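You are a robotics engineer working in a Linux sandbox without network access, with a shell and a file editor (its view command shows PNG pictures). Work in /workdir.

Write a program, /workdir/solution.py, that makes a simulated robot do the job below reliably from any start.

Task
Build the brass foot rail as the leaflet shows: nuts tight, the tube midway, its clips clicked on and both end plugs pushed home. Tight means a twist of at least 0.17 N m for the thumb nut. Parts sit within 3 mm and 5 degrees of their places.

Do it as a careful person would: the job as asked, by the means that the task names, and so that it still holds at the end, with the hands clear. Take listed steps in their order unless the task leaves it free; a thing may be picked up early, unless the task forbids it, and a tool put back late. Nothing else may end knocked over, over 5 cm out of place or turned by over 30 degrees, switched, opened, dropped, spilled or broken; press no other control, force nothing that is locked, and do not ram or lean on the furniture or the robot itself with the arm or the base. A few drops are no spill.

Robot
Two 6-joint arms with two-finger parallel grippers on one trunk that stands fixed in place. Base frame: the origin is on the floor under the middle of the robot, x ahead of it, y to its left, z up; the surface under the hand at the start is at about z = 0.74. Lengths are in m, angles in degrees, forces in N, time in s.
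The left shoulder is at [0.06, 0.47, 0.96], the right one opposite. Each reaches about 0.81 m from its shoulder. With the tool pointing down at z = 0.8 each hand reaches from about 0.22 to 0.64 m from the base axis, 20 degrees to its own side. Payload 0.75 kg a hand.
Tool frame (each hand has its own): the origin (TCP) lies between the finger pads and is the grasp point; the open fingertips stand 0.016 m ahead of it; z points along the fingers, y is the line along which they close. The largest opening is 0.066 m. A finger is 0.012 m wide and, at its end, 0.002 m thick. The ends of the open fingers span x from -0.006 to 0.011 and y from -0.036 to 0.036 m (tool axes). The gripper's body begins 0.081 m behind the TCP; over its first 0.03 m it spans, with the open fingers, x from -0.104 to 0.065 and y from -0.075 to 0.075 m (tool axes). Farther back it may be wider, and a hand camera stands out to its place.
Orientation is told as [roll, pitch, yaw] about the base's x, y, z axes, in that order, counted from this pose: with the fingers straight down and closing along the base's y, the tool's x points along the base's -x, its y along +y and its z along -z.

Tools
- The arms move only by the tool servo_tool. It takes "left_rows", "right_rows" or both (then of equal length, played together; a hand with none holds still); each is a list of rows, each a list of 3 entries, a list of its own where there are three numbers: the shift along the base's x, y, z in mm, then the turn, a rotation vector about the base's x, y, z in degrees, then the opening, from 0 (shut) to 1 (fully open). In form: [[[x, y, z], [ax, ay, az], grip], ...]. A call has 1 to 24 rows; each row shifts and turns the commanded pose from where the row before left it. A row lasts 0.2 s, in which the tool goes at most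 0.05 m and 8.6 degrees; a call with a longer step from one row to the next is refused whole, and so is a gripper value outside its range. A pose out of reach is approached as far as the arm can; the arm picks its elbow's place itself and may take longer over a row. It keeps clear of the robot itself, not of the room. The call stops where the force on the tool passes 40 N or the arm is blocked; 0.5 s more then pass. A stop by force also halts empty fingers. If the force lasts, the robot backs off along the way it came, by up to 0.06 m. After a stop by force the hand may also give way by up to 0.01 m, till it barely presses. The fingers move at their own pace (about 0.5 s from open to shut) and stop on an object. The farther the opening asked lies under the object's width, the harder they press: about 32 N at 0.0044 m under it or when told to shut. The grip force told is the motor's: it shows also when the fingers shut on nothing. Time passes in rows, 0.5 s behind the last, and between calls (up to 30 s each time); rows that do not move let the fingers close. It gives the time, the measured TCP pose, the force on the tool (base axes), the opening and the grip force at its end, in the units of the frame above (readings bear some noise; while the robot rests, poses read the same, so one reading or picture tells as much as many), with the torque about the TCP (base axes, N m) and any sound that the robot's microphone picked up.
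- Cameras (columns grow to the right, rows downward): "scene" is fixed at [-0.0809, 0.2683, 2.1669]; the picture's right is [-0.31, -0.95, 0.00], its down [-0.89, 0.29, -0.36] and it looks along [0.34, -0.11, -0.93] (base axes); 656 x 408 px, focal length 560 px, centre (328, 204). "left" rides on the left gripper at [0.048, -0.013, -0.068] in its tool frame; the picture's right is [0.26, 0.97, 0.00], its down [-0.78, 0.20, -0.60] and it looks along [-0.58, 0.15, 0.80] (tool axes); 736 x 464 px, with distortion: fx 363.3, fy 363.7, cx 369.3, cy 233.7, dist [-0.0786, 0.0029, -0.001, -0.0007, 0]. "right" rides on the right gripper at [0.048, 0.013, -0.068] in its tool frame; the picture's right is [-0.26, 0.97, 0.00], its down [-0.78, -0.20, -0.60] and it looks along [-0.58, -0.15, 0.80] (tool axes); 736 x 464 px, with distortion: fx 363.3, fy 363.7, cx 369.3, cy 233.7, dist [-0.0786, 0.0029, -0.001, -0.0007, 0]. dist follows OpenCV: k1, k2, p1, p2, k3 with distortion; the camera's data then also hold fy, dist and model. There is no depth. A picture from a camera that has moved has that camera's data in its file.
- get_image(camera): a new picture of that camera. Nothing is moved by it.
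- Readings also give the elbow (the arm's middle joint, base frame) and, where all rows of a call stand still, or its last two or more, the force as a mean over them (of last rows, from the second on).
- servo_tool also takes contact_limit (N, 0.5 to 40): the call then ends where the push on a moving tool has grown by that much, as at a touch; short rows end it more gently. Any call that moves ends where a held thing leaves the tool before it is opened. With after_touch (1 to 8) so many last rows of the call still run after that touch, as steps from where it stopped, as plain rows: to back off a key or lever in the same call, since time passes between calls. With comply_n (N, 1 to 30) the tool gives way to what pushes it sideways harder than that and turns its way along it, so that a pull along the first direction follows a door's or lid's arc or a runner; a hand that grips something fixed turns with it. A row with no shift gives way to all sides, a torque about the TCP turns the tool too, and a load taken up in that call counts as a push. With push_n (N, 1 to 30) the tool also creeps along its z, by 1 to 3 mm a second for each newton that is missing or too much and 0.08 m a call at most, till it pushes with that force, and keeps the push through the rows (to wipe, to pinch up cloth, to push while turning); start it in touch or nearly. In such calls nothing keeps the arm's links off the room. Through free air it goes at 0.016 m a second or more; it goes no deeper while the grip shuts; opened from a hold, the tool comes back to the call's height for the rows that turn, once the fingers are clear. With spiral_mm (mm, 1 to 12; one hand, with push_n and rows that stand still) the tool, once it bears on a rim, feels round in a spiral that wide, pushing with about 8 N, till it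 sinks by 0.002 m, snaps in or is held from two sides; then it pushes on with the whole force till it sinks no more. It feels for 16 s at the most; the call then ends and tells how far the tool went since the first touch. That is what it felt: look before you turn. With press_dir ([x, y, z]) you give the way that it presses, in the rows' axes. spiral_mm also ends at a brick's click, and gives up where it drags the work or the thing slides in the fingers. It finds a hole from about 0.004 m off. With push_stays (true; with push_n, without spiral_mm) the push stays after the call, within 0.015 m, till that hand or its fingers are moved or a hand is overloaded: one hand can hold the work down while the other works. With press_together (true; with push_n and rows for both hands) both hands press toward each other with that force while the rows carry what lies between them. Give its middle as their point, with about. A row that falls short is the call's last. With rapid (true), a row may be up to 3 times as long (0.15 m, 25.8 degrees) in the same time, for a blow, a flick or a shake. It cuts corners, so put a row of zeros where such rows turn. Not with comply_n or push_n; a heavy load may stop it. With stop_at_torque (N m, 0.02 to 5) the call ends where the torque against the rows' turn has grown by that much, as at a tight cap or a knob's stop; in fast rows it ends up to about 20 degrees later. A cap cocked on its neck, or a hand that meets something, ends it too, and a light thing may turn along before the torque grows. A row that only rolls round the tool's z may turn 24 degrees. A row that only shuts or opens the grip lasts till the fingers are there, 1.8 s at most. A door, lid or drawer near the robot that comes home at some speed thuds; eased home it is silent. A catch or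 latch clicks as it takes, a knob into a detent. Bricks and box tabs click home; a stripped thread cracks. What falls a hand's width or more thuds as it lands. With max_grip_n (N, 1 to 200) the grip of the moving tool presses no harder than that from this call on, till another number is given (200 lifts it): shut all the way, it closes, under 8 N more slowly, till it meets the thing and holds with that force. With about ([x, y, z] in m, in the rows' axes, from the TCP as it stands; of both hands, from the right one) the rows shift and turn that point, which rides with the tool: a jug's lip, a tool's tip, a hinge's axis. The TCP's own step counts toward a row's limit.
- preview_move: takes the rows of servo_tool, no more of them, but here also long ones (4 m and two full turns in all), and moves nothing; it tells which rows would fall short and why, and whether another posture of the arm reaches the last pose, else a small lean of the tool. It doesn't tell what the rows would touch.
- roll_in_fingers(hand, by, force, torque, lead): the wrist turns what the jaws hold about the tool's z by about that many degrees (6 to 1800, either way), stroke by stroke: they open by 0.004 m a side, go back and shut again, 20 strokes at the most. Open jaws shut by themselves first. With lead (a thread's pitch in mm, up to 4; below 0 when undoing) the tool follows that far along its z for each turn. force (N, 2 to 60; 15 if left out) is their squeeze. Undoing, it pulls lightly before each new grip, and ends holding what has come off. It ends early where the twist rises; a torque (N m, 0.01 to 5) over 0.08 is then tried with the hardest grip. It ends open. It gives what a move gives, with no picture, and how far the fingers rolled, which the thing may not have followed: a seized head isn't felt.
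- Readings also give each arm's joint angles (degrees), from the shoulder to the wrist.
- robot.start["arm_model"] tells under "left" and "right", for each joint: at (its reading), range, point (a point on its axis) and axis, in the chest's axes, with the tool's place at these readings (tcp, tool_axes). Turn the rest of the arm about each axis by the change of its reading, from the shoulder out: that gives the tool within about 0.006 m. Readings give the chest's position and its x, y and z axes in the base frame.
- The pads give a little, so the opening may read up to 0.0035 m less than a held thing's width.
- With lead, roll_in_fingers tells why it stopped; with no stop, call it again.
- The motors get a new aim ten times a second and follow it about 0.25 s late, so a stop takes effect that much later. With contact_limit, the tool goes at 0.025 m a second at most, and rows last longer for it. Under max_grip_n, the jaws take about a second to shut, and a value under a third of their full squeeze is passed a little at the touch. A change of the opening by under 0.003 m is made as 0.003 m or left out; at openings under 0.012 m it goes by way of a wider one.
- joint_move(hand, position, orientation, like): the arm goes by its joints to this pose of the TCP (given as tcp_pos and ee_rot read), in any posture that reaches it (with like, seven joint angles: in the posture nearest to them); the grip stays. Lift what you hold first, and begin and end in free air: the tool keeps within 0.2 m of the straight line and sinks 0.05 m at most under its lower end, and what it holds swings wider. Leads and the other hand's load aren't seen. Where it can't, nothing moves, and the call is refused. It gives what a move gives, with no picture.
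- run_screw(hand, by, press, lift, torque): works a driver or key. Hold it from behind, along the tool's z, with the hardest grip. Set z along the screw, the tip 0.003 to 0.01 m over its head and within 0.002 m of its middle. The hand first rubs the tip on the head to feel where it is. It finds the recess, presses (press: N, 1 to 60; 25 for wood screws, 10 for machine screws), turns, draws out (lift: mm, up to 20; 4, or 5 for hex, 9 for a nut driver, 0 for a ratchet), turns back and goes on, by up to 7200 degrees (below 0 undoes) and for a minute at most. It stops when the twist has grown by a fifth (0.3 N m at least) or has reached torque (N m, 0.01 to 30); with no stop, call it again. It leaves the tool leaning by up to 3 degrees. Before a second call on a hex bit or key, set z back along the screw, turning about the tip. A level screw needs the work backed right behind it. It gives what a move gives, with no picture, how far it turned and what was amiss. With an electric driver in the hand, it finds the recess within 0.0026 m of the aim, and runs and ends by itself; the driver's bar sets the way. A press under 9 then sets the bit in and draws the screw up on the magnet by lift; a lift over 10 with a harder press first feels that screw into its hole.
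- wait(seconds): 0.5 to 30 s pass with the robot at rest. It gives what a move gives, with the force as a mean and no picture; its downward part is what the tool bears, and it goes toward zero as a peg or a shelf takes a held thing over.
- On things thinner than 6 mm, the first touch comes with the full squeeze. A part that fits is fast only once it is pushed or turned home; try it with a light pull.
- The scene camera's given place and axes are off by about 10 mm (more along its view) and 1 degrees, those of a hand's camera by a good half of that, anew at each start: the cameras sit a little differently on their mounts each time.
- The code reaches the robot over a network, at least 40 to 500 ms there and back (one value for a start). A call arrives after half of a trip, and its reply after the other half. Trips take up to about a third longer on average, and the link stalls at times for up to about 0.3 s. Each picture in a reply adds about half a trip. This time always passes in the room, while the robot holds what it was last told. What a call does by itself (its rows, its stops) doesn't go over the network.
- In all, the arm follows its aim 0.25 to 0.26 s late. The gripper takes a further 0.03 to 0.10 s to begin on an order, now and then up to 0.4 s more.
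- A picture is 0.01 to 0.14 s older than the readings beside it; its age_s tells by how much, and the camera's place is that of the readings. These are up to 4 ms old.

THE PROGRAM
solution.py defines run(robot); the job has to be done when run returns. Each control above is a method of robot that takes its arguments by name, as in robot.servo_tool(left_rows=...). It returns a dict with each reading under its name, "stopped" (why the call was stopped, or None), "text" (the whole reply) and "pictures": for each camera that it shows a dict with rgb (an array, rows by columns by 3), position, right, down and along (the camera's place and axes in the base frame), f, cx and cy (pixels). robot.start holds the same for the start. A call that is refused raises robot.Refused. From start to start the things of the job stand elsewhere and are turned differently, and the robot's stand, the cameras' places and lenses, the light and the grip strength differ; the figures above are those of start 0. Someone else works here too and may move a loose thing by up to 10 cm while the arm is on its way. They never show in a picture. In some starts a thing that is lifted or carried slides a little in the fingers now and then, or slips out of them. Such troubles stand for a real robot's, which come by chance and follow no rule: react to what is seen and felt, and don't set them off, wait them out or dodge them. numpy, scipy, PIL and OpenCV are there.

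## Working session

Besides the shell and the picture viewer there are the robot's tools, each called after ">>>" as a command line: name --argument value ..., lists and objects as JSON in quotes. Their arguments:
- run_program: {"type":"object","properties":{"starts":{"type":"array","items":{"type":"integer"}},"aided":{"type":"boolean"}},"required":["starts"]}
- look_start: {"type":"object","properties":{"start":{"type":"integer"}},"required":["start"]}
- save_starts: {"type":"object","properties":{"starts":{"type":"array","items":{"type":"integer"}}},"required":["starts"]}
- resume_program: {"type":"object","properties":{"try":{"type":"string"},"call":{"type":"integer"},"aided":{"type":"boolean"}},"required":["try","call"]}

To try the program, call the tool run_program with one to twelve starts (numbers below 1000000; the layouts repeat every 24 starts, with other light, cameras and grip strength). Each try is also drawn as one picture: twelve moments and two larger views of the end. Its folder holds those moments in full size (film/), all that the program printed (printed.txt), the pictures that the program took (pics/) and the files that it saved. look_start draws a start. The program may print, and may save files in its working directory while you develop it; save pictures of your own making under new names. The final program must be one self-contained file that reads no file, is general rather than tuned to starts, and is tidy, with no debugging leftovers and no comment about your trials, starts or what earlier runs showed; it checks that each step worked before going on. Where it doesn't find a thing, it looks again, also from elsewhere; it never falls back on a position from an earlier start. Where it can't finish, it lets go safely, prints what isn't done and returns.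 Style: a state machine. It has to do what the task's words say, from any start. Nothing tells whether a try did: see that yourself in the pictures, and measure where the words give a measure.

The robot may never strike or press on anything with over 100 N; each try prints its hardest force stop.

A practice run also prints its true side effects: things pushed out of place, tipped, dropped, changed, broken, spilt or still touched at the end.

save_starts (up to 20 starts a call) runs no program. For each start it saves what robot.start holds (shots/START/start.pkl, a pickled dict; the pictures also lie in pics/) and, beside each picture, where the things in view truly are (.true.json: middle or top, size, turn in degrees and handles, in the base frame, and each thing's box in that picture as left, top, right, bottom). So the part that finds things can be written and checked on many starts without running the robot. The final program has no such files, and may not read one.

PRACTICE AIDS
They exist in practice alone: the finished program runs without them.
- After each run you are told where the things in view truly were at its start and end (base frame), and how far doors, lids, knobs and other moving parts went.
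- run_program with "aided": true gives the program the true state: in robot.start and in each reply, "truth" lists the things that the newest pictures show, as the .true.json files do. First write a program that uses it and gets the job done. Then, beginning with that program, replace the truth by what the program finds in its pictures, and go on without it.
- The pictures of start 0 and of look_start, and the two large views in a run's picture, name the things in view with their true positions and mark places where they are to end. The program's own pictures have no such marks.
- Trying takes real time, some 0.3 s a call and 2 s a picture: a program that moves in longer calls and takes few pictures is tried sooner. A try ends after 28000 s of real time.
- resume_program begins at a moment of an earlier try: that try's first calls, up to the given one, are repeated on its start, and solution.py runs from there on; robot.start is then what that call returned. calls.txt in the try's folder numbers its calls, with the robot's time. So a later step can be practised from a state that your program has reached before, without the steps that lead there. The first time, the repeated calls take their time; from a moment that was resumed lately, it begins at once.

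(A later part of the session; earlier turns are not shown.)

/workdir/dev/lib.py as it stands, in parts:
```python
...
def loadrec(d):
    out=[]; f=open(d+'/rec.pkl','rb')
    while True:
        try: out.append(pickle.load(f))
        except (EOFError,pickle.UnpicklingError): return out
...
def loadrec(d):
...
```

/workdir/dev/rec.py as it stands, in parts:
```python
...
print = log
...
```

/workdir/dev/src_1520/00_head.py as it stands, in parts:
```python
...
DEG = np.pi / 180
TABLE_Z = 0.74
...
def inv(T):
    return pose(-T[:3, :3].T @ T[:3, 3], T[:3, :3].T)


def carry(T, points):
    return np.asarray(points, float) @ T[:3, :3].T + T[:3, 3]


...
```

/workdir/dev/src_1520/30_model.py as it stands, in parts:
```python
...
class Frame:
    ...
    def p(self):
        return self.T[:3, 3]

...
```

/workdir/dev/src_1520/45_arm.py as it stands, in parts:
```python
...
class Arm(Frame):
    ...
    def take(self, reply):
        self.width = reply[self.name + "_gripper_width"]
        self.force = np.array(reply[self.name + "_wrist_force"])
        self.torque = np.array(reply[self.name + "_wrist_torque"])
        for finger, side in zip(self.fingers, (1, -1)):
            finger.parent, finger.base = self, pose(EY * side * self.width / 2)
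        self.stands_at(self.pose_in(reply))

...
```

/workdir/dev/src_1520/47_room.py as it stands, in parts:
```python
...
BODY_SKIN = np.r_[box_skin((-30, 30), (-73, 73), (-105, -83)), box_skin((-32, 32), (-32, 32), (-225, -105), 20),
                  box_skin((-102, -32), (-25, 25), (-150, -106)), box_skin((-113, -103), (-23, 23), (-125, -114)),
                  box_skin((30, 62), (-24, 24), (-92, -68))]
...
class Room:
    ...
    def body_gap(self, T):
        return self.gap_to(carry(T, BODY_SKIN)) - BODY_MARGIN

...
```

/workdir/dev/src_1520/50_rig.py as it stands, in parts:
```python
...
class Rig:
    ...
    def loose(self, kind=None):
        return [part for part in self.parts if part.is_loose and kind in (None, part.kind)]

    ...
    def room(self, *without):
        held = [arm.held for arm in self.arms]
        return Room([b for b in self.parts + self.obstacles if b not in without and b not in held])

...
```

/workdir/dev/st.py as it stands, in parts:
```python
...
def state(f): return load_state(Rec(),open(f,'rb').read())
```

View /workdir/v/a.png

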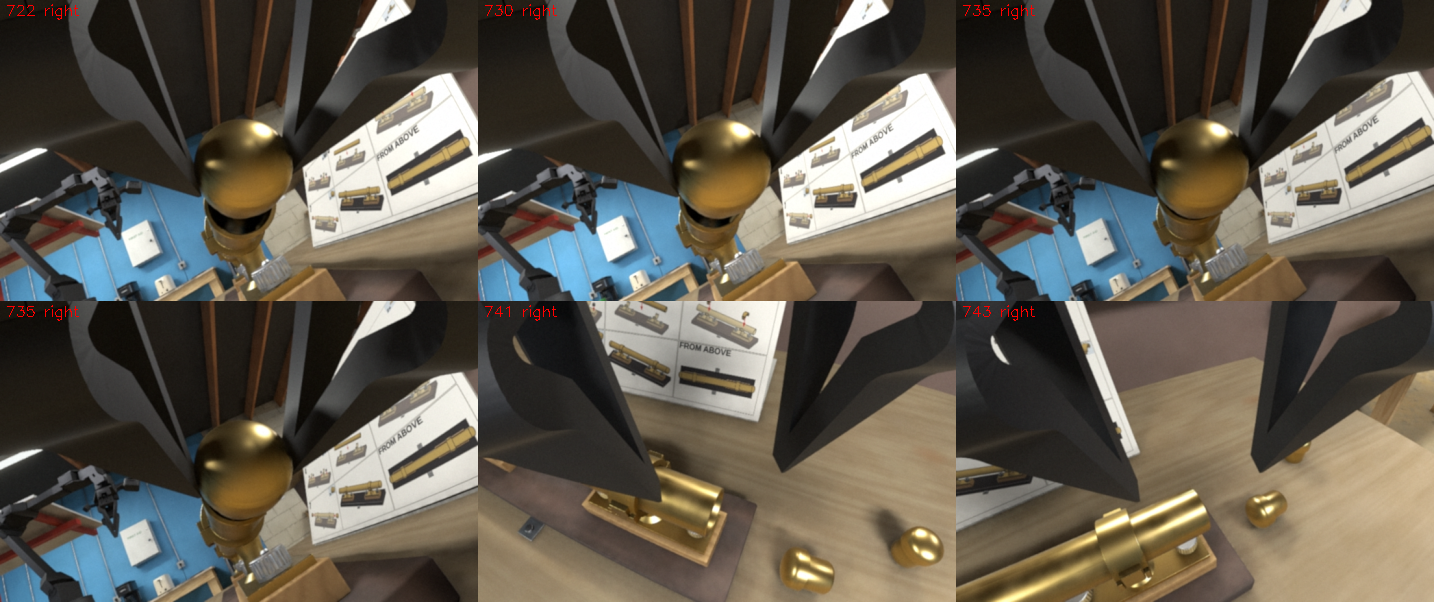

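```bash
cd /workdir && cat src/47_room.py src/55_plan.py; cat dev/st.py
```

```text
# ---------------------------------------------------------------- room for the hands

def box_skin(x, y, z, spacing=12):
    grid = np.stack(np.meshgrid(*[np.linspace(a, b, int((b - a) / spacing) + 2) for a, b in (x, y, z)]), -1)
    inner = np.zeros(grid.shape[:3], bool)
    inner[1:-1, 1:-1, 1:-1] = True
    return grid[~inner] * MM


def finger_skin(side):
    """Points on a finger, as it lies when the hand is shut."""
    z, low, high, inner, outer = np.array([[15.2, -1.5, 9.5, -0.3, 1.5], [-20, -13.5, 17.5, 3.3, 16.3], [-35, -19.5, 22, 4.8, 22.3],
                                           [-50, -25, 28, 6, 25], [-62, -20, 21, 7, 27], [-81, -25, 30, 7, 27]]).T
    points = []
    for level in np.r_[15.2:-45:-3.5, -50:-81:-8]:
        a, b, c, d = (np.interp(-level, -z, edge) for edge in (low, high, inner, outer))
        points += [(x, side * y, level) for x in np.linspace(a, b, 5) for y in (c, d)]
        points += [(x, side * (c + d) / 2, level) for x in (a, b)]
    return np.array(points) * MM


FINGER_SKIN = np.r_[finger_skin(1), finger_skin(-1)]
FINGER_SIDE = np.repeat([EY, -EY], len(FINGER_SKIN) // 2, 0)
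BODY_SKIN = np.r_[box_skin((-30, 30), (-73, 73), (-105, -83)), box_skin((-32, 32), (-32, 32), (-225, -105), 20),
                  box_skin((-102, -32), (-25, 25), (-150, -106)), box_skin((-113, -103), (-23, 23), (-125, -114)),
                  box_skin((30, 62), (-24, 24), (-92, -68))]
BODY_MARGIN = 7 * MM


class Room:
    """The table and the bodies on it, at their present estimates."""

    def __init__(self, bodies):
        self.bodies = [(body.shape, inv(body.T)) for body in bodies]

    def gap_to(self, points, table=True):
        """The least distance of some points from anything; distances over 3 cm are not told apart."""
        least = min(0.03, points[:, 2].min() - TABLE_Z) if table else 0.03
        middle = points.mean(0)
        size = np.sqrt(((points - middle) ** 2).sum(1).max())
        for shape, back in self.bodies:
            if norm(carry(back, middle) - shape.middle) < size + shape.radius + least:
                local = carry(back, points)
                near = ((local > shape.low - 0.03) & (local < shape.high + 0.03)).all(1)
                if near.any():
                    least = min(least, shape.distance(local[near]).min())
        return least

    def finger_gap(self, T, width, table=True):
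        return self.gap_to(carry(T, FINGER_SKIN + FINGER_SIDE * width / 2), table)

    def body_gap(self, T):
        return self.gap_to(carry(T, BODY_SKIN)) - BODY_MARGIN

    def arm_gap(self, arm, q, width, load):
        """The least gap of forearm, hand, fingers (as they are and at a new width) and load at joint readings q."""
        T = arm.true_at(q)
        elbow, wrist = arm.linkage.chain(q)[2][2:4]
        least = min(self.body_gap(T), self.finger_gap(T, width), self.finger_gap(T, arm.width),
                    self.gap_to(np.linspace(elbow, wrist, 12) - EZ * 0.03) - 0.015)
        return least if load is None else min(least, self.gap_to(carry(T, load)))


def strain(arm, T, planning=True):
    """How awkward a pose is for an arm: about 0 to 3, or infinite if it is out of reach. Plans keep some leeway."""
    linkage = arm.linkage
    if linkage.stretch(T) > 0.615:
        return np.inf
    q = arm.joints_for(T)
    spare = np.minimum(q - linkage.LOW, linkage.HIGH - q) / DEG
    if (spare < (0 if planning else -linkage.LEEWAY / DEG)).any() or q[4] < (12 if planning else 8) * DEG:
        return np.inf
    return float((np.maximum(1 - spare / [20, 10, 25, 25, 12, 25], 0) ** 2).sum()
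                 + 2 * max(1 - max(spare[2], 0) / 8, 0) ** 2 + max(1 - (q[4] / DEG - 12) / 20, 0) ** 2 + 0.3 * (q[3] / 2) ** 2 + 0.1 * (q[5] / 2) ** 2)



# ---------------------------------------------------------------- choosing grasps

# What it costs to do without the leeway that plans otherwise keep.
TIGHT = 12


class Hold:
    """A way to hold a part: the pads' place on it, the line of closing, and the tool's lean about that line."""

    def __init__(self, point, closing, width, lean, cost=0.0, beyond=0.0):
        ahead = -EY if closing[2] else -EZ
        R = np.c_[np.cross(closing, ahead), closing, ahead] @ turn(EY * lean * DEG)
        self.tool = pose(np.array(point) * MM - R @ (PAD + EZ * beyond * MM), R)
        self.lean, self.width = lean, width * MM
        self.opening = min(self.width + 0.016, Arm.OPENING)
        self.cost, self.rough = cost + min((lean / 45) ** 2, 2), False


def holds_for(kind, upright=True):
    leans = [0] + [s * a for a in (12, 24, 33, 40, 46, 51, *(() if upright else range(60, 181, 15))) for s in BOTH]
    spots = {"block": [((x, 0, 10), EY, 50, abs(x) / 40, 0) for x in (0, 20, -20, 40, -40, 54, -54)],
             "bracket": [((0, 0, 30.5), EX, 23.6, 0, 0)],
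             "clip": [((0, 0, 14), EY, 56, 0, 0), ((0, 0, 9.7), EX, 23.6, 0.5, 23.7)],
             "plug": [((0, 0, 31), EY, 38, 0, 0)],
             "nut": [((0, 0, 8.5), EY, 21.6, 0, 0)]}[kind]
    if not upright:
        spots += {"block": [((x, 0, 9), EZ, 18, 2 + abs(x) / 40, 12) for x in (0, 30, -30)],
                  "bracket": [((x, 0, 2.4), EY, 40, 3, 0) for x in (35, -35)],
                  "clip": [((0, 0, 31.8), EZ, 4.9, 3, 4)],
                  "nut": [((0, 0, 2.8), EY, 21.6, 0.3, 0), ((0, 0, 6), EZ, 12, 3, 2)]}.get(kind, [])
    return [Hold(point, closing, width, lean, cost, beyond) for point, closing, width, cost, beyond in spots for lean in leans]


def backed(T, distance):
    return shifted(T, -T[:3, 2] * distance)


def crowding(room, poses, width, least=2 * MM, least_body=0.0):
    """A cost for the hand's nearness to things at these poses; infinite if it would touch."""
    fingers = min(room.finger_gap(T, width, table=False) for T in poses)
    body = min(room.body_gap(T) for T in poses)
    if fingers < least or body < least_body:
        return np.inf
    return 2 * max(1 - fingers / 0.008, 0) + max(1 - body / 0.012, 0)


def best_reach(arm, room, kind, T_part, hold, out=EZ * 0.04, opening=None, planning=True):
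    """The cheapest tool pose, and its cost, by which an arm holds a part at this pose and draws it out."""
    options, opening = [], opening or hold.opening
    margins = (2 * MM, 0.0) if planning else (0.0, -3 * MM)
    for like in likenesses(kind):
        T = T_part @ like @ hold.tool
        cost = strain(arm, T, planning) if T[2, 2] < 0.5 else np.inf
        if cost < np.inf and carry(T, FINGER_SKIN + FINGER_SIDE * opening / 2)[:, 2].min() > TABLE_Z - 3 * MM + margins[0]:
            options.append((cost + 0.3 * sum(strain(arm, near, planning) for near in (shifted(T, out), backed(T, 0.055))), T))
    best = np.inf, None
    for cost, T in sorted(options, key=lambda option: option[0]):
        if cost >= best[0]:
            break
        cost += crowding(room, [T], opening, *margins)
        if cost < best[0]:
            cost += crowding(room, [backed(T, 0.012), backed(T, 0.025), backed(T, 0.05), shifted(T, out / 2)], opening, *margins) / 2
            best = min(best, (cost, T), key=lambda option: option[0])
    return best


class Place:
    """Where a part belongs. It goes in against its own z, meets its seat `clear` from home, and is let go `short` of it.

    It counts as in its seat up to `most` from home.
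    """

    def __init__(self, rig, kind, home, clear=0.0, short=0.0, most=2.5 * MM, host=None):
        self.rig, self.kind, self.home, self.host = rig, kind, home, host
        self.clear, self.short, self.most = clear, short, most
        self.part, self.finished, self.tries, self.turns, self.sank = None, False, 0, 0.0, False

    @property
    def base(self):
        """What the part sits on, if that is there; else the board."""
        return self.host.part if self.host and self.host.part else self.rig.board

    def at(self, out=0.0):
        """The part's pose that far from home."""
        base = self.base.T if self.base is self.rig.board else self.base.T @ inv(self.host.home)
        return base @ self.home @ pose(EZ * out)

    @property
    def axis(self):
        return self.at()[:3, 2]

    def reach(self, arm, room, hold, planning=True):
        return best_reach(arm, room, self.kind, self.at(self.short), hold, self.axis * (self.clear - self.short + 0.024),
                          self.opening(hold), planning)

    def opening(self, hold):
        return min(hold.opening, hold.width + (0.007 if self.kind == "nut" else 0.013))

    def fill(self, part):
        self.part, self.tries, self.turns, self.finished = part, 0, 0.0, self.kind in ("block", "bracket")
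        part.put(inv(self.base.T) @ self.at(self.short), [0.6, 0.6, 0.6, 0.3, 0.3, 0.3], self.base)

    def miss(self, part):
        """How far a part is from home, along the place's axes, and by what angle it is off."""
        T = inv(self.at()) @ part.T
        return T[:3, 3], angle_between(T[:3, 2], EZ) if self.kind in ROUND else norm(turn_of(T[:3, :3]))


def lay_out(rig):
    """The places of all parts, in the leaflet's order."""
    blocks = [Place(rig, "block", pose((s * PAIR_X, 0, BLOCK_Z)), STUD_TOP - BLOCK_Z) for s in BOTH]
    brackets = [Place(rig, "bracket", pose((s * PAIR_X, 0, BRACKET_Z)), STUD_TOP - BRACKET_Z) for s in BOTH]
    nuts = [Place(rig, "nut", pose((x, 0, PLATE_Z)), STUD_TOP - PLATE_Z, THREAD_Z - PLATE_Z + MM, 12 * MM) for x in STUD_X]
    tube = Place(rig, "tube", pose((0, 0, AXIS_Z - TUBE_RADIUS)))
    clips = [Place(rig, "clip", pose((s * PAIR_X, 0, AXIS_Z - CLIP_AXIS)), CLIP_AXIS, 4 * MM, 8 * MM, bracket)
             for s, bracket in zip(BOTH, brackets)]
    plugs = [Place(rig, "plug", pose((s * (TUBE_HALF - SPIGOT), 0, AXIS_Z), turn(EY * s * np.pi / 2)),
                   SPIGOT, 7 * MM, 23 * MM, tube) for s in BOTH]
    return blocks + brackets + nuts + [tube] + clips + plugs


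class Leg:
    """One carry: the part, the arm, its hold, the tool's pose at the grasp, and where it is put down, if not fitted."""

    def __init__(self, cost, part, arm, hold, grasp=None, rest=None):
        self.cost, self.part, self.arm, self.hold, self.grasp, self.rest = cost, part, arm, hold, grasp, rest


def hold_cost(rig, arm, hold):
    """A hold grows dearer with each setback that it has met."""
    return hold.cost + 0.7 * rig.failed.count((arm, hold.lean, hold.width))


def cheapest(legs, count=1):
    return sorted((leg for leg in legs if leg.cost < np.inf), key=lambda leg: leg.cost)[:count]


def grasps_of(rig, part, room, T_part=None, arms=None):
    """All ways to pick a part up, the cheapest first."""
    T_part, legs = part.T if T_part is None else T_part, []
    for arm, hold in itertools.product(arms or rig.arms, holds_for(part.kind, T_part[2, 2] > 0.9)):
        cost, T = best_reach(arm, room, part.kind, T_part, hold)
        legs.append(Leg(cost + hold_cost(rig, arm, hold), part, arm, hold, T))
    return cheapest(legs, len(legs))


def plan_leg(rig, place):
    """The next carry that brings some loose part toward a place, or None. One that lies in the place comes first."""
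    in_the_way = [part for part in rig.ready(place.kind) if norm(part.p - place.at()[:3, 3]) < 1.5 * part.shape.radius + 0.01
                  and part.p[2] > TABLE_Z + 0.01]
    parts, room, endings = in_the_way or rig.ready(place.kind), rig.room(*in_the_way), {}
    grasps = [leg for part in parts for leg in grasps_of(rig, part, rig.room(part))]

    def ending(arm, hold):
        key = arm, hold.tool.tobytes()
        if key not in endings:
            cost = place.reach(arm, room, hold)[0]
            endings[key] = hold_cost(rig, arm, hold) + (cost if cost < np.inf else TIGHT + place.reach(arm, room, hold, False)[0])
        return endings[key]

    legs = cheapest(Leg(leg.cost + ending(leg.arm, leg.hold), leg.part, leg.arm, leg.hold, leg.grasp) for leg in grasps)
    if legs and legs[0].cost <= 6:
        return legs[0]
    takers = cheapest((Leg(ending(arm, hold), None, arm, hold) for arm in rig.arms for hold in holds_for(place.kind)), 60)
    for part in parts:
        steep = [leg for leg in grasps if leg.part is part and abs(leg.hold.lean) < 55]
        legs += plan_relay(rig, steep, takers, rig.room(part), 0.0115)
    for part in parts if takers and not legs else ():
        legs += plan_turning(rig, [leg for leg in grasps if leg.part is part]) or plan_grab(rig, part)
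    return (cheapest(legs) or [None])[0]


def plan_relay(rig, grasps, takers, later_room, margin, tip=UPRIGHT):
    """The best carry, if any, that puts a part down, tipped as given, where one of the takers can pick it up."""
    if not grasps or not takers:
        return []
    part, relays = grasps[0].part, []
    room = rig.room(part)

    def least(legs, room, rest):
        best = np.inf, None
        for leg in legs:
            if leg.cost < best[0]:
                best = min(best, (leg.cost + best_reach(leg.arm, room, part.kind, rest, leg.hold)[0], leg), key=lambda pair: pair[0])
        return best

    for rest in resting_places(rig, part, [room, later_room], margin, grasps[0].arm, takers[0].arm, tip):
        cost, leg = least(grasps, room, rest)
        if leg is not None:
            relays += cheapest([Leg(3 + cost + least(takers, later_room, rest)[0], part, leg.arm, leg.hold, leg.grasp, rest)])
        if len(relays) >= 15:
            break
    return cheapest(relays)


def plan_turning(rig, grasps):
    """A carry, if any, that lets a fallen part drop upright on a free spot, or at least lays it there nearer to upright."""
    if not grasps:
        return []
    part, arm = grasps[0].part, grasps[0].arm
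    grasps = [leg for leg in grasps if leg.arm is arm]
    for tip in LEANS[part.kind] + TIPS[part.kind] + [(180, 0, 0)] * (part.kind == "nut"):
        holds = [hold for hold in holds_for(part.kind, False) if 30 < norm(tip) - abs(hold.lean) < 65]
        takers = grasps if tip in LEANS[part.kind] else cheapest((Leg(hold.cost, None, arm, hold) for hold in holds), 20)
        R = turn(np.array(tip) * DEG)
        level = [leg for leg in grasps if min((R @ like[:3, :3] @ leg.hold.tool[:3, 2])[2] for like in likenesses(part.kind)) < -0.55]
        legs = plan_relay(rig, level, takers, rig.room(part), 0.029, tip)
        if legs:
            return legs
    return []


def plan_grab(rig, part):
    """A carry, if any, that takes a hemmed-in part to a free spot, gripped roughly from whichever side has room."""
    room, grabs = rig.room(part), []
    for yaw, lean, (aside, rise) in itertools.product(range(0, 360, 15), range(-48, 49, 12), ((0, 3), (0, 7), (5, 3), (-5, 3))):
        frame = flat_pose(*carry(part.T, part.shape.middle), yaw * DEG)
        across = carry(inv(frame) @ part.T, part.shape.hull)[:, 1] / MM
        hold = Hold((aside, (across.max() + across.min()) / 2, rise), EY, np.ptp(across), lean, (abs(aside) + rise) / 4)
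        hold.tool, hold.opening, hold.rough = inv(part.T) @ frame @ hold.tool, hold.width + 0.008, True
        for arm in rig.arms if hold.opening < Arm.OPENING else ():
            cost, T = best_reach(arm, room, None, part.T, hold)
            grabs.append(Leg(cost + hold_cost(rig, arm, hold), part, arm, hold, T))
    takers = [Leg(hold.cost, None, arm, hold) for arm in rig.arms for hold in holds_for(part.kind, False)]
    return plan_relay(rig, cheapest(grabs, 12), cheapest(takers, len(takers)), room, 0.029, turn_of(part.T[:3, :3]) / DEG)


def surely_table(rig, point):
    """Whether a point is well within the table top that surrounds the clamped board."""
    return bool((np.abs(point - rig.board.p)[:2] < (0.265, 0.52)).all())


def footprint(part, T):
    """Points under a part at pose T, a little over what it lies on."""
    points = carry(T, part.shape.hull)
    points[:, 2] = points[:, 2].min() + 0.012
    return thin_out(points, 4 * MM)


def resting_places(rig, part, rooms, margin, giver, taker, tip=UPRIGHT):
    """Free poses on the table or the board's middle, those first that both arms reach best."""
    spots = [np.array([x, y, TABLE_Z]) for x in rig.board.p[0] + np.arange(-0.26, 0.1, 0.0125) for y in np.arange(-0.48, 0.49, 0.03)]
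    spots = [spot for spot in spots if surely_table(rig, spot)]
    spots += [] if any(tip) else [carry(rig.board.T, (0, y, BOARD_TOP)) for y in (-0.02, 0.02)]

    def awkwardness(spot):
        far = [norm((spot - arm.linkage.shoulder)[:2]) for arm in (giver, taker)]
        return sum(((d - 0.45) / 0.15) ** 2 for d in far) + 0.2 * norm(spot - part.p)

    stance = lying(part.kind, tip, -TABLE_Z)
    points, count = footprint(part, stance), 0
    for spot in sorted(spots, key=awkwardness):
        for yaw in range(0, 360 if any(tip) else 1 if part.kind in ROUND else 180, 30):
            T = flat_pose(*spot, yaw * DEG)
            if all(room.gap_to(carry(T, points), table=False) > margin for room in rooms):
                count += 1
                yield T @ stance
        if count > 250:
            return


def room_for(rig, places, part):
    """The room as it may be at a part's turn, when the places up to those of its kind are filled."""
    earlier = list(itertools.takewhile(lambda place: place.kind != part.kind, places))
    room = rig.room(part, *[other for place in earlier for other in rig.loose(place.kind)])
    room.bodies += [(SHAPES[place.kind], inv(place.at())) for place in places if place in earlier or place.kind == part.kind]
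    return room


# ---------------------------------------------------------------- drawing parts nearer

FINGERTIP = np.array([[-1, 0, 16], [9, 0, 16]]) * MM
HOLES = {"nut": [(0, 0, 0.012)], "block": [(s * 0.05, 0, 0.0181) for s in BOTH], "bracket": [(s * 0.05, 0, 0.0047) for s in BOTH]}


class Drag:
    """Drawing a part over the table by the shut fingertips' corner, set in one of its holes."""

    def __init__(self, cost, part, arm, hole, poses, end):
        self.cost, self.part, self.arm, self.hole, self.poses, self.end = cost, part, arm, hole, poses, end


def best_hook(arm, room, point, stances, easiest=30):
    """Of some (swing, lean, flip) in degrees, the cheapest to set the fingertips' corner in a hole: cost, pose, stance."""
    bearing, best = np.arctan2(*(point - arm.linkage.shoulder)[1::-1]), (np.inf, None, None)
    for stance in stances:
        swing, lean, flip = np.array(stance) * DEG
        R = turn(EZ * (bearing + swing)) @ turn(-EY * lean) @ turn(EZ * flip) @ TOOL_DOWN
        corners = FINGERTIP @ R.T
        T = pose(point - EZ * 1.5 * MM - corners[corners[:, 2].argmin()], R)
        cost = strain(arm, T) + 0.3 * strain(arm, backed(T, 0.055)) + 0.2 * abs(lean - easiest * DEG) + 0.1 * abs(swing)
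        if cost < best[0]:
            best = min(best, (cost + crowding(room, [T], 0, 0.5 * MM), T, stance), key=lambda hook: hook[0])
    return best


def trailed(T, hole, step):
    """A part's pose after its hole is drawn on by a small step; the rest of it trails behind."""
    point = carry(T, hole)
    swing = np.cross(unit((point - T[:3, 3]) * [1, 1, 0]), step) / 0.08 * (hole[0] != 0)
    return pose(point + step, turn(swing)) @ pose(-point) @ T


def plan_drag(rig, part):
    """The best way to draw an upright part to where it can be picked up, or None."""
    room, points, drags = rig.room(part), footprint(part, np.eye(4)), []
    least_gap = min(room.gap_to(carry(part.T, points), False) - 2 * MM, 4 * MM)
    changes = np.array(list(itertools.product((0, -5, 5), (0, -3, 3), (0,))))
    for arm, hole in itertools.product(rig.arms, HOLES.get(part.kind, ()) if part.stands_on_table else ()):
        first = best_hook(arm, room, carry(part.T, hole), itertools.product(range(-60, 61, 10), range(18, 50, 3), (0, 180)))
        for heading in yaw_of(rig.board.T) + np.arange(0, 360, 15) * DEG if first[0] < np.inf else ():
            T, hooks, step = part.T, [first], turn(EZ * heading) @ EX * 0.01
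            for count in range(1, 24):
                T = trailed(T, hole, step)
                if room.gap_to(carry(T, points), False) < least_gap or not surely_table(rig, T[:3, 3]):
                    break
                hooks.append(best_hook(arm, room, carry(T, hole), hooks[-1][2] + changes))
                cost = max(hook[0] for hook in hooks) + 0.1 * count
                if cost >= min([drag.cost for drag in drags] + [np.inf]):
                    break
                if count % 2 == 0:
                    drags += [Drag(cost + leg.cost, part, arm, hole, [hook[1] for hook in hooks], T)
                              for leg in grasps_of(rig, part, room, T, [arm])[:1]]
    return (cheapest(drags) or [None])[0]


def plan_clearing(rig, places):
    """A carry or a drag that brings a part out of where the rail would stand in the way of picking it up."""
    blocked = []
    for part in rig.ready():
        if part.kind != "tube":
            later = room_for(rig, places, part)
            cost = min([leg.cost for leg in grasps_of(rig, part, later)] + [np.inf])
            if cost > 4:
                grasps = grasps_of(rig, part, rig.room(part))
                blocked.append((grasps[0].cost if grasps else np.inf, cost, part, grasps, later))
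    for now, cost, part, grasps, later in sorted(blocked, key=lambda entry: entry[0]):
        drag = plan_drag(rig, part) if now > 5.5 else None
        if drag is not None and drag.cost < now + 2:
            return drag
        if now < cost - 1:
            takers = [Leg(hold.cost, None, grasps[0].arm, hold) for hold in holds_for(part.kind)]
            for leg in plan_relay(rig, [leg for leg in grasps if abs(leg.hold.lean) < 55], cheapest(takers, 15), later, 0.029):
                return leg
        if cost == np.inf and not part.stands_on_table:
            for leg in plan_turning(rig, grasps) or plan_grab(rig, part):
                return leg
    return None
exec(open('/workdir/dev/lib.py').read())
exec(open('/workdir/dev/aided.py').read())
def log(*a): print(*a)
class Rec:
    truth=None
    class Refused(Exception): pass
def state(f): return load_state(Rec(),open(f,'rb').read())
```

```bash
cd /workdir && cat > dev/t76.py <<'E'
exec(open('/workdir/dev/st.py').read())
d='runs/044_start223'; R=[e for e in loadrec(d) if e[0]!='note']
for a,b in ((841,869),(892,935)):
    job,st=state(f'{d}/state_{a}.pkl'); rig=job.rig; arm=rig.right
    print([(p.kind,(p.p*1e3).round()) for p in rig.loose()])
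    for i in range(a+1,b+1):
        if R[i][0]=='get_image': continue
        rig.take(R[i][2])
        top=carry(inv(arm.T),[[.642,-.436,.783]])[0]*1e3
        print(i,(arm.p*1e3).round(1),'plug top in tool',top.round(),'body',round(rig.room().body_gap(arm.T)*1e3),'table',round((carry(arm.T,BODY_SKIN)[:,2].min()-TABLE_Z)*1e3),'F',arm.force.round(0),'M',arm.torque.round(2),(arm.q/DEG).round(0))
E
python3 dev/t76.py | cut -c1-200
```

```text
[]
842 [ 572.5 -364.3  839.5] plug top in tool [-102.  -13.  -51.] body 21 table 28 F [-9.  2.  4.] M [-0.23  0.09 -0.05] [ -9.  68.  69.  84.  89. -19.]
844 [ 572.  -350.8  837.5] plug top in tool [-104.  -10.  -65.] body 18 table 25 F [ 1. -2.  2.] M [0.03 0.02 0.14] [ -7.  68.  69.  86.  89. -19.]
846 [ 573.  -349.1  836.8] plug top in tool [-104.   -9.  -66.] body 18 table 25 F [ 9. -1. -7.] M [-0.06  0.02  0.12] [ -7.  68.  70.  86.  88. -19.]
847 [ 571.9 -349.   835.6] plug top in tool [-104.   -7.  -66.] body 17 table 24 F [-2.  1.  2.] M [-0.2   0.07 -0.05] [ -7.  68.  70.  86.  88. -19.]
848 [ 573.5 -349.7  836.2] plug top in tool [-103.   -9.  -65.] body 18 table 25 F [-8.  1.  4.] M [0.07 0.06 0.13] [ -7.  68.  70.  86.  88. -19.]
849 [ 573.8 -350.   835.3] plug top in tool [-103.   -8.  -65.] body 17 table 24 F [-3.  1.  3.] M [-0.22  0.02  0.01] [ -7.  68.  70.  86.  88. -19.]
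850 [ 573.7 -350.1  835.1] plug top in tool [-102.   -8.  -65.] body 17 table 24 F [-2. -1.  1.] M [-0.17  0.02  0.02] [ -7.  68.  70.  86.  88. -19.]
851 [ 573.5 -349.9  835. ] plug top in tool [-103.   -7.  -65.] body 17 table 24 F [10. -2. -9.] M [-0.07  0.1   0.09] [ -7.  68.  70.  86.  88. -19.]
852 [ 573.8 -349.3  836.1] plug top in tool [-103.   -8.  -66.] body 18 table 25 F [-3.  0. -3.] M [-0.15  0.04 -0.15] [ -7.  68.  70.  86.  88. -19.]
853 [ 574.3 -348.7  835.8] plug top in tool [-103.   -9.  -66.] body 18 table 25 F [ 9. -2. -8.] M [0.   0.09 0.16] [ -7.  68.  70.  86.  87. -19.]
854 [ 574.6 -348.6  836. ] plug top in tool [-103.  -10.  -66.] body 18 table 25 F [ 1.  0. -4.] M [-0.11 -0.02  0.02] [ -7.  68.  70.  86.  87. -19.]
855 [ 574.  -348.9  834.3] plug top in tool [-102.   -7.  -66.] body 16 table 23 F [-4.  2.  2.] M [ 0.01 -0.07  0.03] [ -7.  68.  70.  86.  87. -19.]
856 [ 576.4 -345.9  836.7] plug top in tool [-103.  -10.  -68.] body 18 table 25 F [ 9. -4. -7.] M [0.2  0.12 0.02] [ -6.  68.  70.  88.  87. -20.]
858 [ 573.7 -355.8  833.3] plug top in tool [-101.   -6.  -59.] body 15 table 22 F [-8.  1.  4.] M [-0.14  0.02 -0.17] [ -8.  68.  70.  86.  88. -19.]
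860 [ 570.9 -348.7  833.6] plug top in tool [-104.   -6.  -66.] body 15 table 22 F [ 9. -1. -8.] M [0.01 0.08 0.17] [ -7.  68.  70.  86.  88. -20.]
861 [ 571.3 -349.8  834.1] plug top in tool [-104.   -6.  -65.] body 16 table 23 F [ 8. -1. -7.] M [-0.12  0.09  0.  ] [ -7.  68.  70.  86.  88. -20.]
862 [ 571.9 -350.2  834.6] plug top in tool [-104.   -7.  -64.] body 16 table 23 F [ 4. -1. -6.] M [0.06 0.04 0.13] [ -7.  68.  70.  86.  88. -20.]
863 [ 571.9 -349.8  834.9] plug top in tool [-104.   -7.  -65.] body 17 table 24 F [-1.  1. -5.] M [-0.01  0.   -0.14] [ -7.  68.  70.  86.  88. -20.]
864 [ 572.3 -348.4  835.4] plug top in tool [-104.   -8.  -66.] body 17 table 24 F [-5. -0.  2.] M [0.   0.01 0.17] [ -7.  68.  70.  87.  87. -20.]
865 [ 572.7 -348.3  834.9] plug top in tool [-104.   -8.  -66.] body 17 table 24 F [-8.  3.  4.] M [-0.08 -0.03  0.02] [ -7.  68.  70.  87.  87. -20.]
866 [ 573.1 -349.9  834.9] plug top in tool [-103.   -7.  -64.] body 17 table 24 F [-7.  1.  4.] M [-0.09  0.04 -0.1 ] [ -7.  68.  70.  87.  87. -20.]
867 [ 573.2 -349.8  835.2] plug top in tool [-103.   -8.  -65.] body 17 table 24 F [-8.  1.  3.] M [-0.13 -0.06 -0.19] [ -7.  68.  70.  86.  88. -20.]
868 [ 570.8 -348.7  833.7] plug top in tool [-105.   -5.  -65.] body 15 table 22 F [ 3. -2. -0.] M [-0.2   0.12  0.  ] [ -7.  68.  71.  86.  87. -20.]
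869 [ 573.8 -348.9  835.3] plug top in tool [-103.   -9.  -66.] body 17 table 24 F [-8.  1.  4.] M [-0.13 -0.09 -0.19] [ -7.  68.  70.  86.  88. -19.]
[('plug', array([ 647., -439.,  740.]))]
893 [ 572.1 -362.5  847.8] plug top in tool [ 58. -85. -63.] body 23 table 55 F [-11.   3.   3.] M [-0.04 -0.02 -0.19] [  -8.   71.   54.   72.   97. -113.]
894 [ 572.2 -362.5  847.8] plug top in tool [ 58. -85. -63.] body 23 table 55 F [-10.   2.   3.] M [-0.05 -0.03 -0.18] [  -8.   72.   54.   72.   97. -113.]
896 [ 573.1 -347.2  846.2] plug top in tool [ 59. -83. -79.] body 22 table 53 F [ 6. -1. -2.] M [0.17 0.09 0.01] [  -6.   72.   54.   73.   96. -113.]
898 [ 572.1 -346.   844.5] plug top in tool [ 58. -84. -80.] body 21 table 52 F [ 3. -1. -2.] M [-0.07 -0.06  0.1 ] [  -6.   72.   55.   73.   95. -114.]
899 [ 570.8 -345.9  839.5] plug top in tool [ 52. -85. -81.] body 15 table 46 F [-0. -1.  2.] M [0.07 0.08 0.09] [  -6.   72.   55.   73.   95. -114.]
900 [ 571.5 -345.1  838.8] plug top in tool [ 51. -84. -82.] body 14 table 46 F [ 2. -0. -6.] M [0.05 0.   0.1 ] [  -6.   72.   55.   73.   95. -114.]
901 [ 571.6 -344.9  839.2] plug top in tool [ 52. -84. -82.] body 15 table 46 F [ 6.  0. -6.] M [-0.14 -0.1  -0.02] [  -6.   72.   55.   73.   95. -114.]
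902 [ 571.6 -345.9  841. ] plug top in tool [ 54. -84. -80.] body 17 table 48 F [10. -1. -7.] M [0.1  0.08 0.02] [  -6.   72.   55.   73.   95. -114.]
903 [ 572.3 -346.9  843. ] plug top in tool [ 56. -84. -79.] body 19 table 50 F [-2.  0. -4.] M [-0.06 -0.1  -0.22] [  -6.   72.   55.   73.   95. -114.]
904 [ 572.4 -347.1  843.2] plug top in tool [ 56. -84. -79.] body 19 table 50 F [ 3. -1. -4.] M [-0.03  0.05  0.14] [  -6.   72.   55.   73.   95. -113.]
905 [ 574.  -346.8  845.5] plug top in tool [ 59. -82. -79.] body 22 table 52 F [-1. -2. -2.] M [-0.02 -0.08 -0.07] [  -6.   72.   54.   73.   95. -114.]
906 [ 571.2 -346.3  842.4] plug top in tool [ 54. -85. -80.] body 18 table 49 F [ 9. -2. -6.] M [0.   0.01 0.07] [  -6.   72.   55.   73.   95. -114.]
907 [ 571.2 -345.6  840. ] plug top in tool [ 52. -84. -81.] body 15 table 47 F [-9.  0.  3.] M [-0.03  0.07  0.09] [  -6.   72.   55.   73.   95. -114.]
908 [ 575.2 -340.5  841.2] plug top in tool [ 55. -82. -85.] body 17 table 48 F [ 9. -2. -6.] M [ 0.1  -0.05  0.01] [  -5.   72.   55.   74.   94. -113.]
910 [ 574.  -352.3  843.9] plug top in tool [ 56. -82. -74.] body 20 table 51 F [-2.  1. -2.] M [-0.02 -0.05 -0.19] [  -7.   72.   54.   73.   96. -114.]
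912 [ 571.  -343.9  841.3] plug top in tool [ 55. -84. -83.] body 17 table 48 F [ 9. -1. -4.] M [-0.03  0.11  0.16] [  -6.   72.   55.   73.   95. -114.]
913 [ 571.1 -343.8  841.1] plug top in tool [ 54. -84. -83.] body 17 table 48 F [ 4. -1. -4.] M [0.06 0.02 0.07] [  -6.   72.   55.   73.   95. -114.]
914 [ 571.4 -343.5  841.2] plug top in tool [ 55. -84. -83.] body 17 table 48 F [ 1. -2. -3.] M [ 0.09 -0.04  0.12] [  -6.   72.   55.   73.   95. -114.]
915 [ 571.7 -344.1  841.4] plug top in tool [ 54. -84. -82.] body 17 table 49 F [ 4. -0. -3.] M [-0.2   0.03 -0.07] [  -6.   72.   55.   73.   95. -114.]
916 [ 571.8 -344.2  841.6] plug top in tool [ 55. -84. -82.] body 18 table 49 F [ 1. -0. -4.] M [-0.17 -0.07  0.  ] [  -6.   72.   55.   73.   95. -114.]
917 [ 571.9 -343.9  841.5] plug top in tool [ 55. -84. -82.] body 17 table 48 F [10. -1. -5.] M [-0.17  0.03  0.03] [  -6.   72.   55.   73.   95. -114.]
918 [ 571.6 -343.8  841.1] plug top in tool [ 55. -84. -82.] body 17 table 48 F [ 9. -1. -5.] M [-0.02  0.1   0.15] [  -6.   72.   55.   73.   95. -114.]
919 [ 571.6 -343.5  839.6] plug top in tool [ 53. -84. -83.] body 16 table 47 F [-7.  0.  3.] M [0.03 0.11 0.09] [  -6.   72.   55.   73.   95. -114.]
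920 [ 571.5 -343.1  839.2] plug top in tool [ 52. -84. -83.] body 15 table 46 F [ 8. -1. -8.] M [ 0.08 -0.04  0.1 ] [  -6.   72.   55.   73.   95. -114.]
921 [ 570.6 -342.9  839.4] plug top in tool [ 52. -85. -84.] body 15 table 46 F [12. -1. -8.] M [0.01 0.09 0.11] [  -6.   72.   55.   73.   95. -114.]
922 [ 573.6 -339.1  841. ] plug top in tool [ 55. -83. -87.] body 16 table 48 F [ 9. -4. -7.] M [ 0.08 -0.03  0.03] [  -5.   72.   55.   74.   94. -114.]
924 [ 573.  -347.1  842.7] plug top in tool [ 56. -83. -79.] body 19 table 50 F [-3.  0. -4.] M [-0.03 -0.12 -0.19] [  -6.   72.   54.   73.   95. -114.]
926 [ 570.6 -339.2  841.9] plug top in tool [ 56. -84. -88.] body 18 table 49 F [10. -3. -5.] M [-0.04  0.12  0.15] [  -5.   72.   55.   73.   95. -114.]
927 [ 570.7 -341.4  841.9] plug top in tool [ 55. -85. -85.] body 17 table 49 F [10. -0. -6.] M [-0.05  0.06  0.13] [  -6.   72.   55.   73.   95. -114.]
928 [ 568.9 -341.3  839.8] plug top in tool [ 52. -86. -86.] body 15 table 46 F [11. -1. -6.] M [0.   0.09 0.09] [  -6.   72.   56.   73.   95. -115.]
929 [ 571.1 -341.8  841.4] plug top in tool [ 54. -85. -85.] body 17 table 48 F [-1.  1. -4.] M [ 0.06 -0.02  0.02] [  -6.   72.   55.   73.   95. -114.]
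930 [ 570.7 -341.7  842.3] plug top in tool [ 55. -85. -85.] body 18 table 49 F [ 5.  0. -3.] M [ 0.02  0.08 -0.05] [  -6.   72.   55.   73.   95. -114.]
931 [ 571.1 -341.9  842. ] plug top in tool [ 55. -85. -85.] body 18 table 49 F [ 0.  1. -2.] M [-0.06  0.   -0.2 ] [  -6.   72.   55.   73.   95. -114.]
932 [ 571.2 -341.3  842.8] plug top in tool [ 56. -85. -85.] body 18 table 50 F [-4. -0. -2.] M [-0.12  0.04 -0.18] [  -6.   72.   55.   73.   95. -114.]
933 [ 570.7 -341.1  843. ] plug top in tool [ 56. -85. -86.] body 19 table 50 F [-1. -0. -3.] M [-0.17 -0.04 -0.15] [  -5.   72.   55.   73.   95. -114.]
934 [ 570.7 -341.   842.9] plug top in tool [ 56. -85. -86.] body 19 table 50 F [ 9. -0. -7.] M [ 0.04 -0.06  0.  ] [  -5.   71.   55.   73.   95. -114.]
935 [ 570.2 -341.3  841. ] plug top in tool [ 54. -85. -85.] body 17 table 48 F [1. 1. 1.] M [0.13 0.02 0.04] [  -6.   72.   56.   73.   95. -115.]
```

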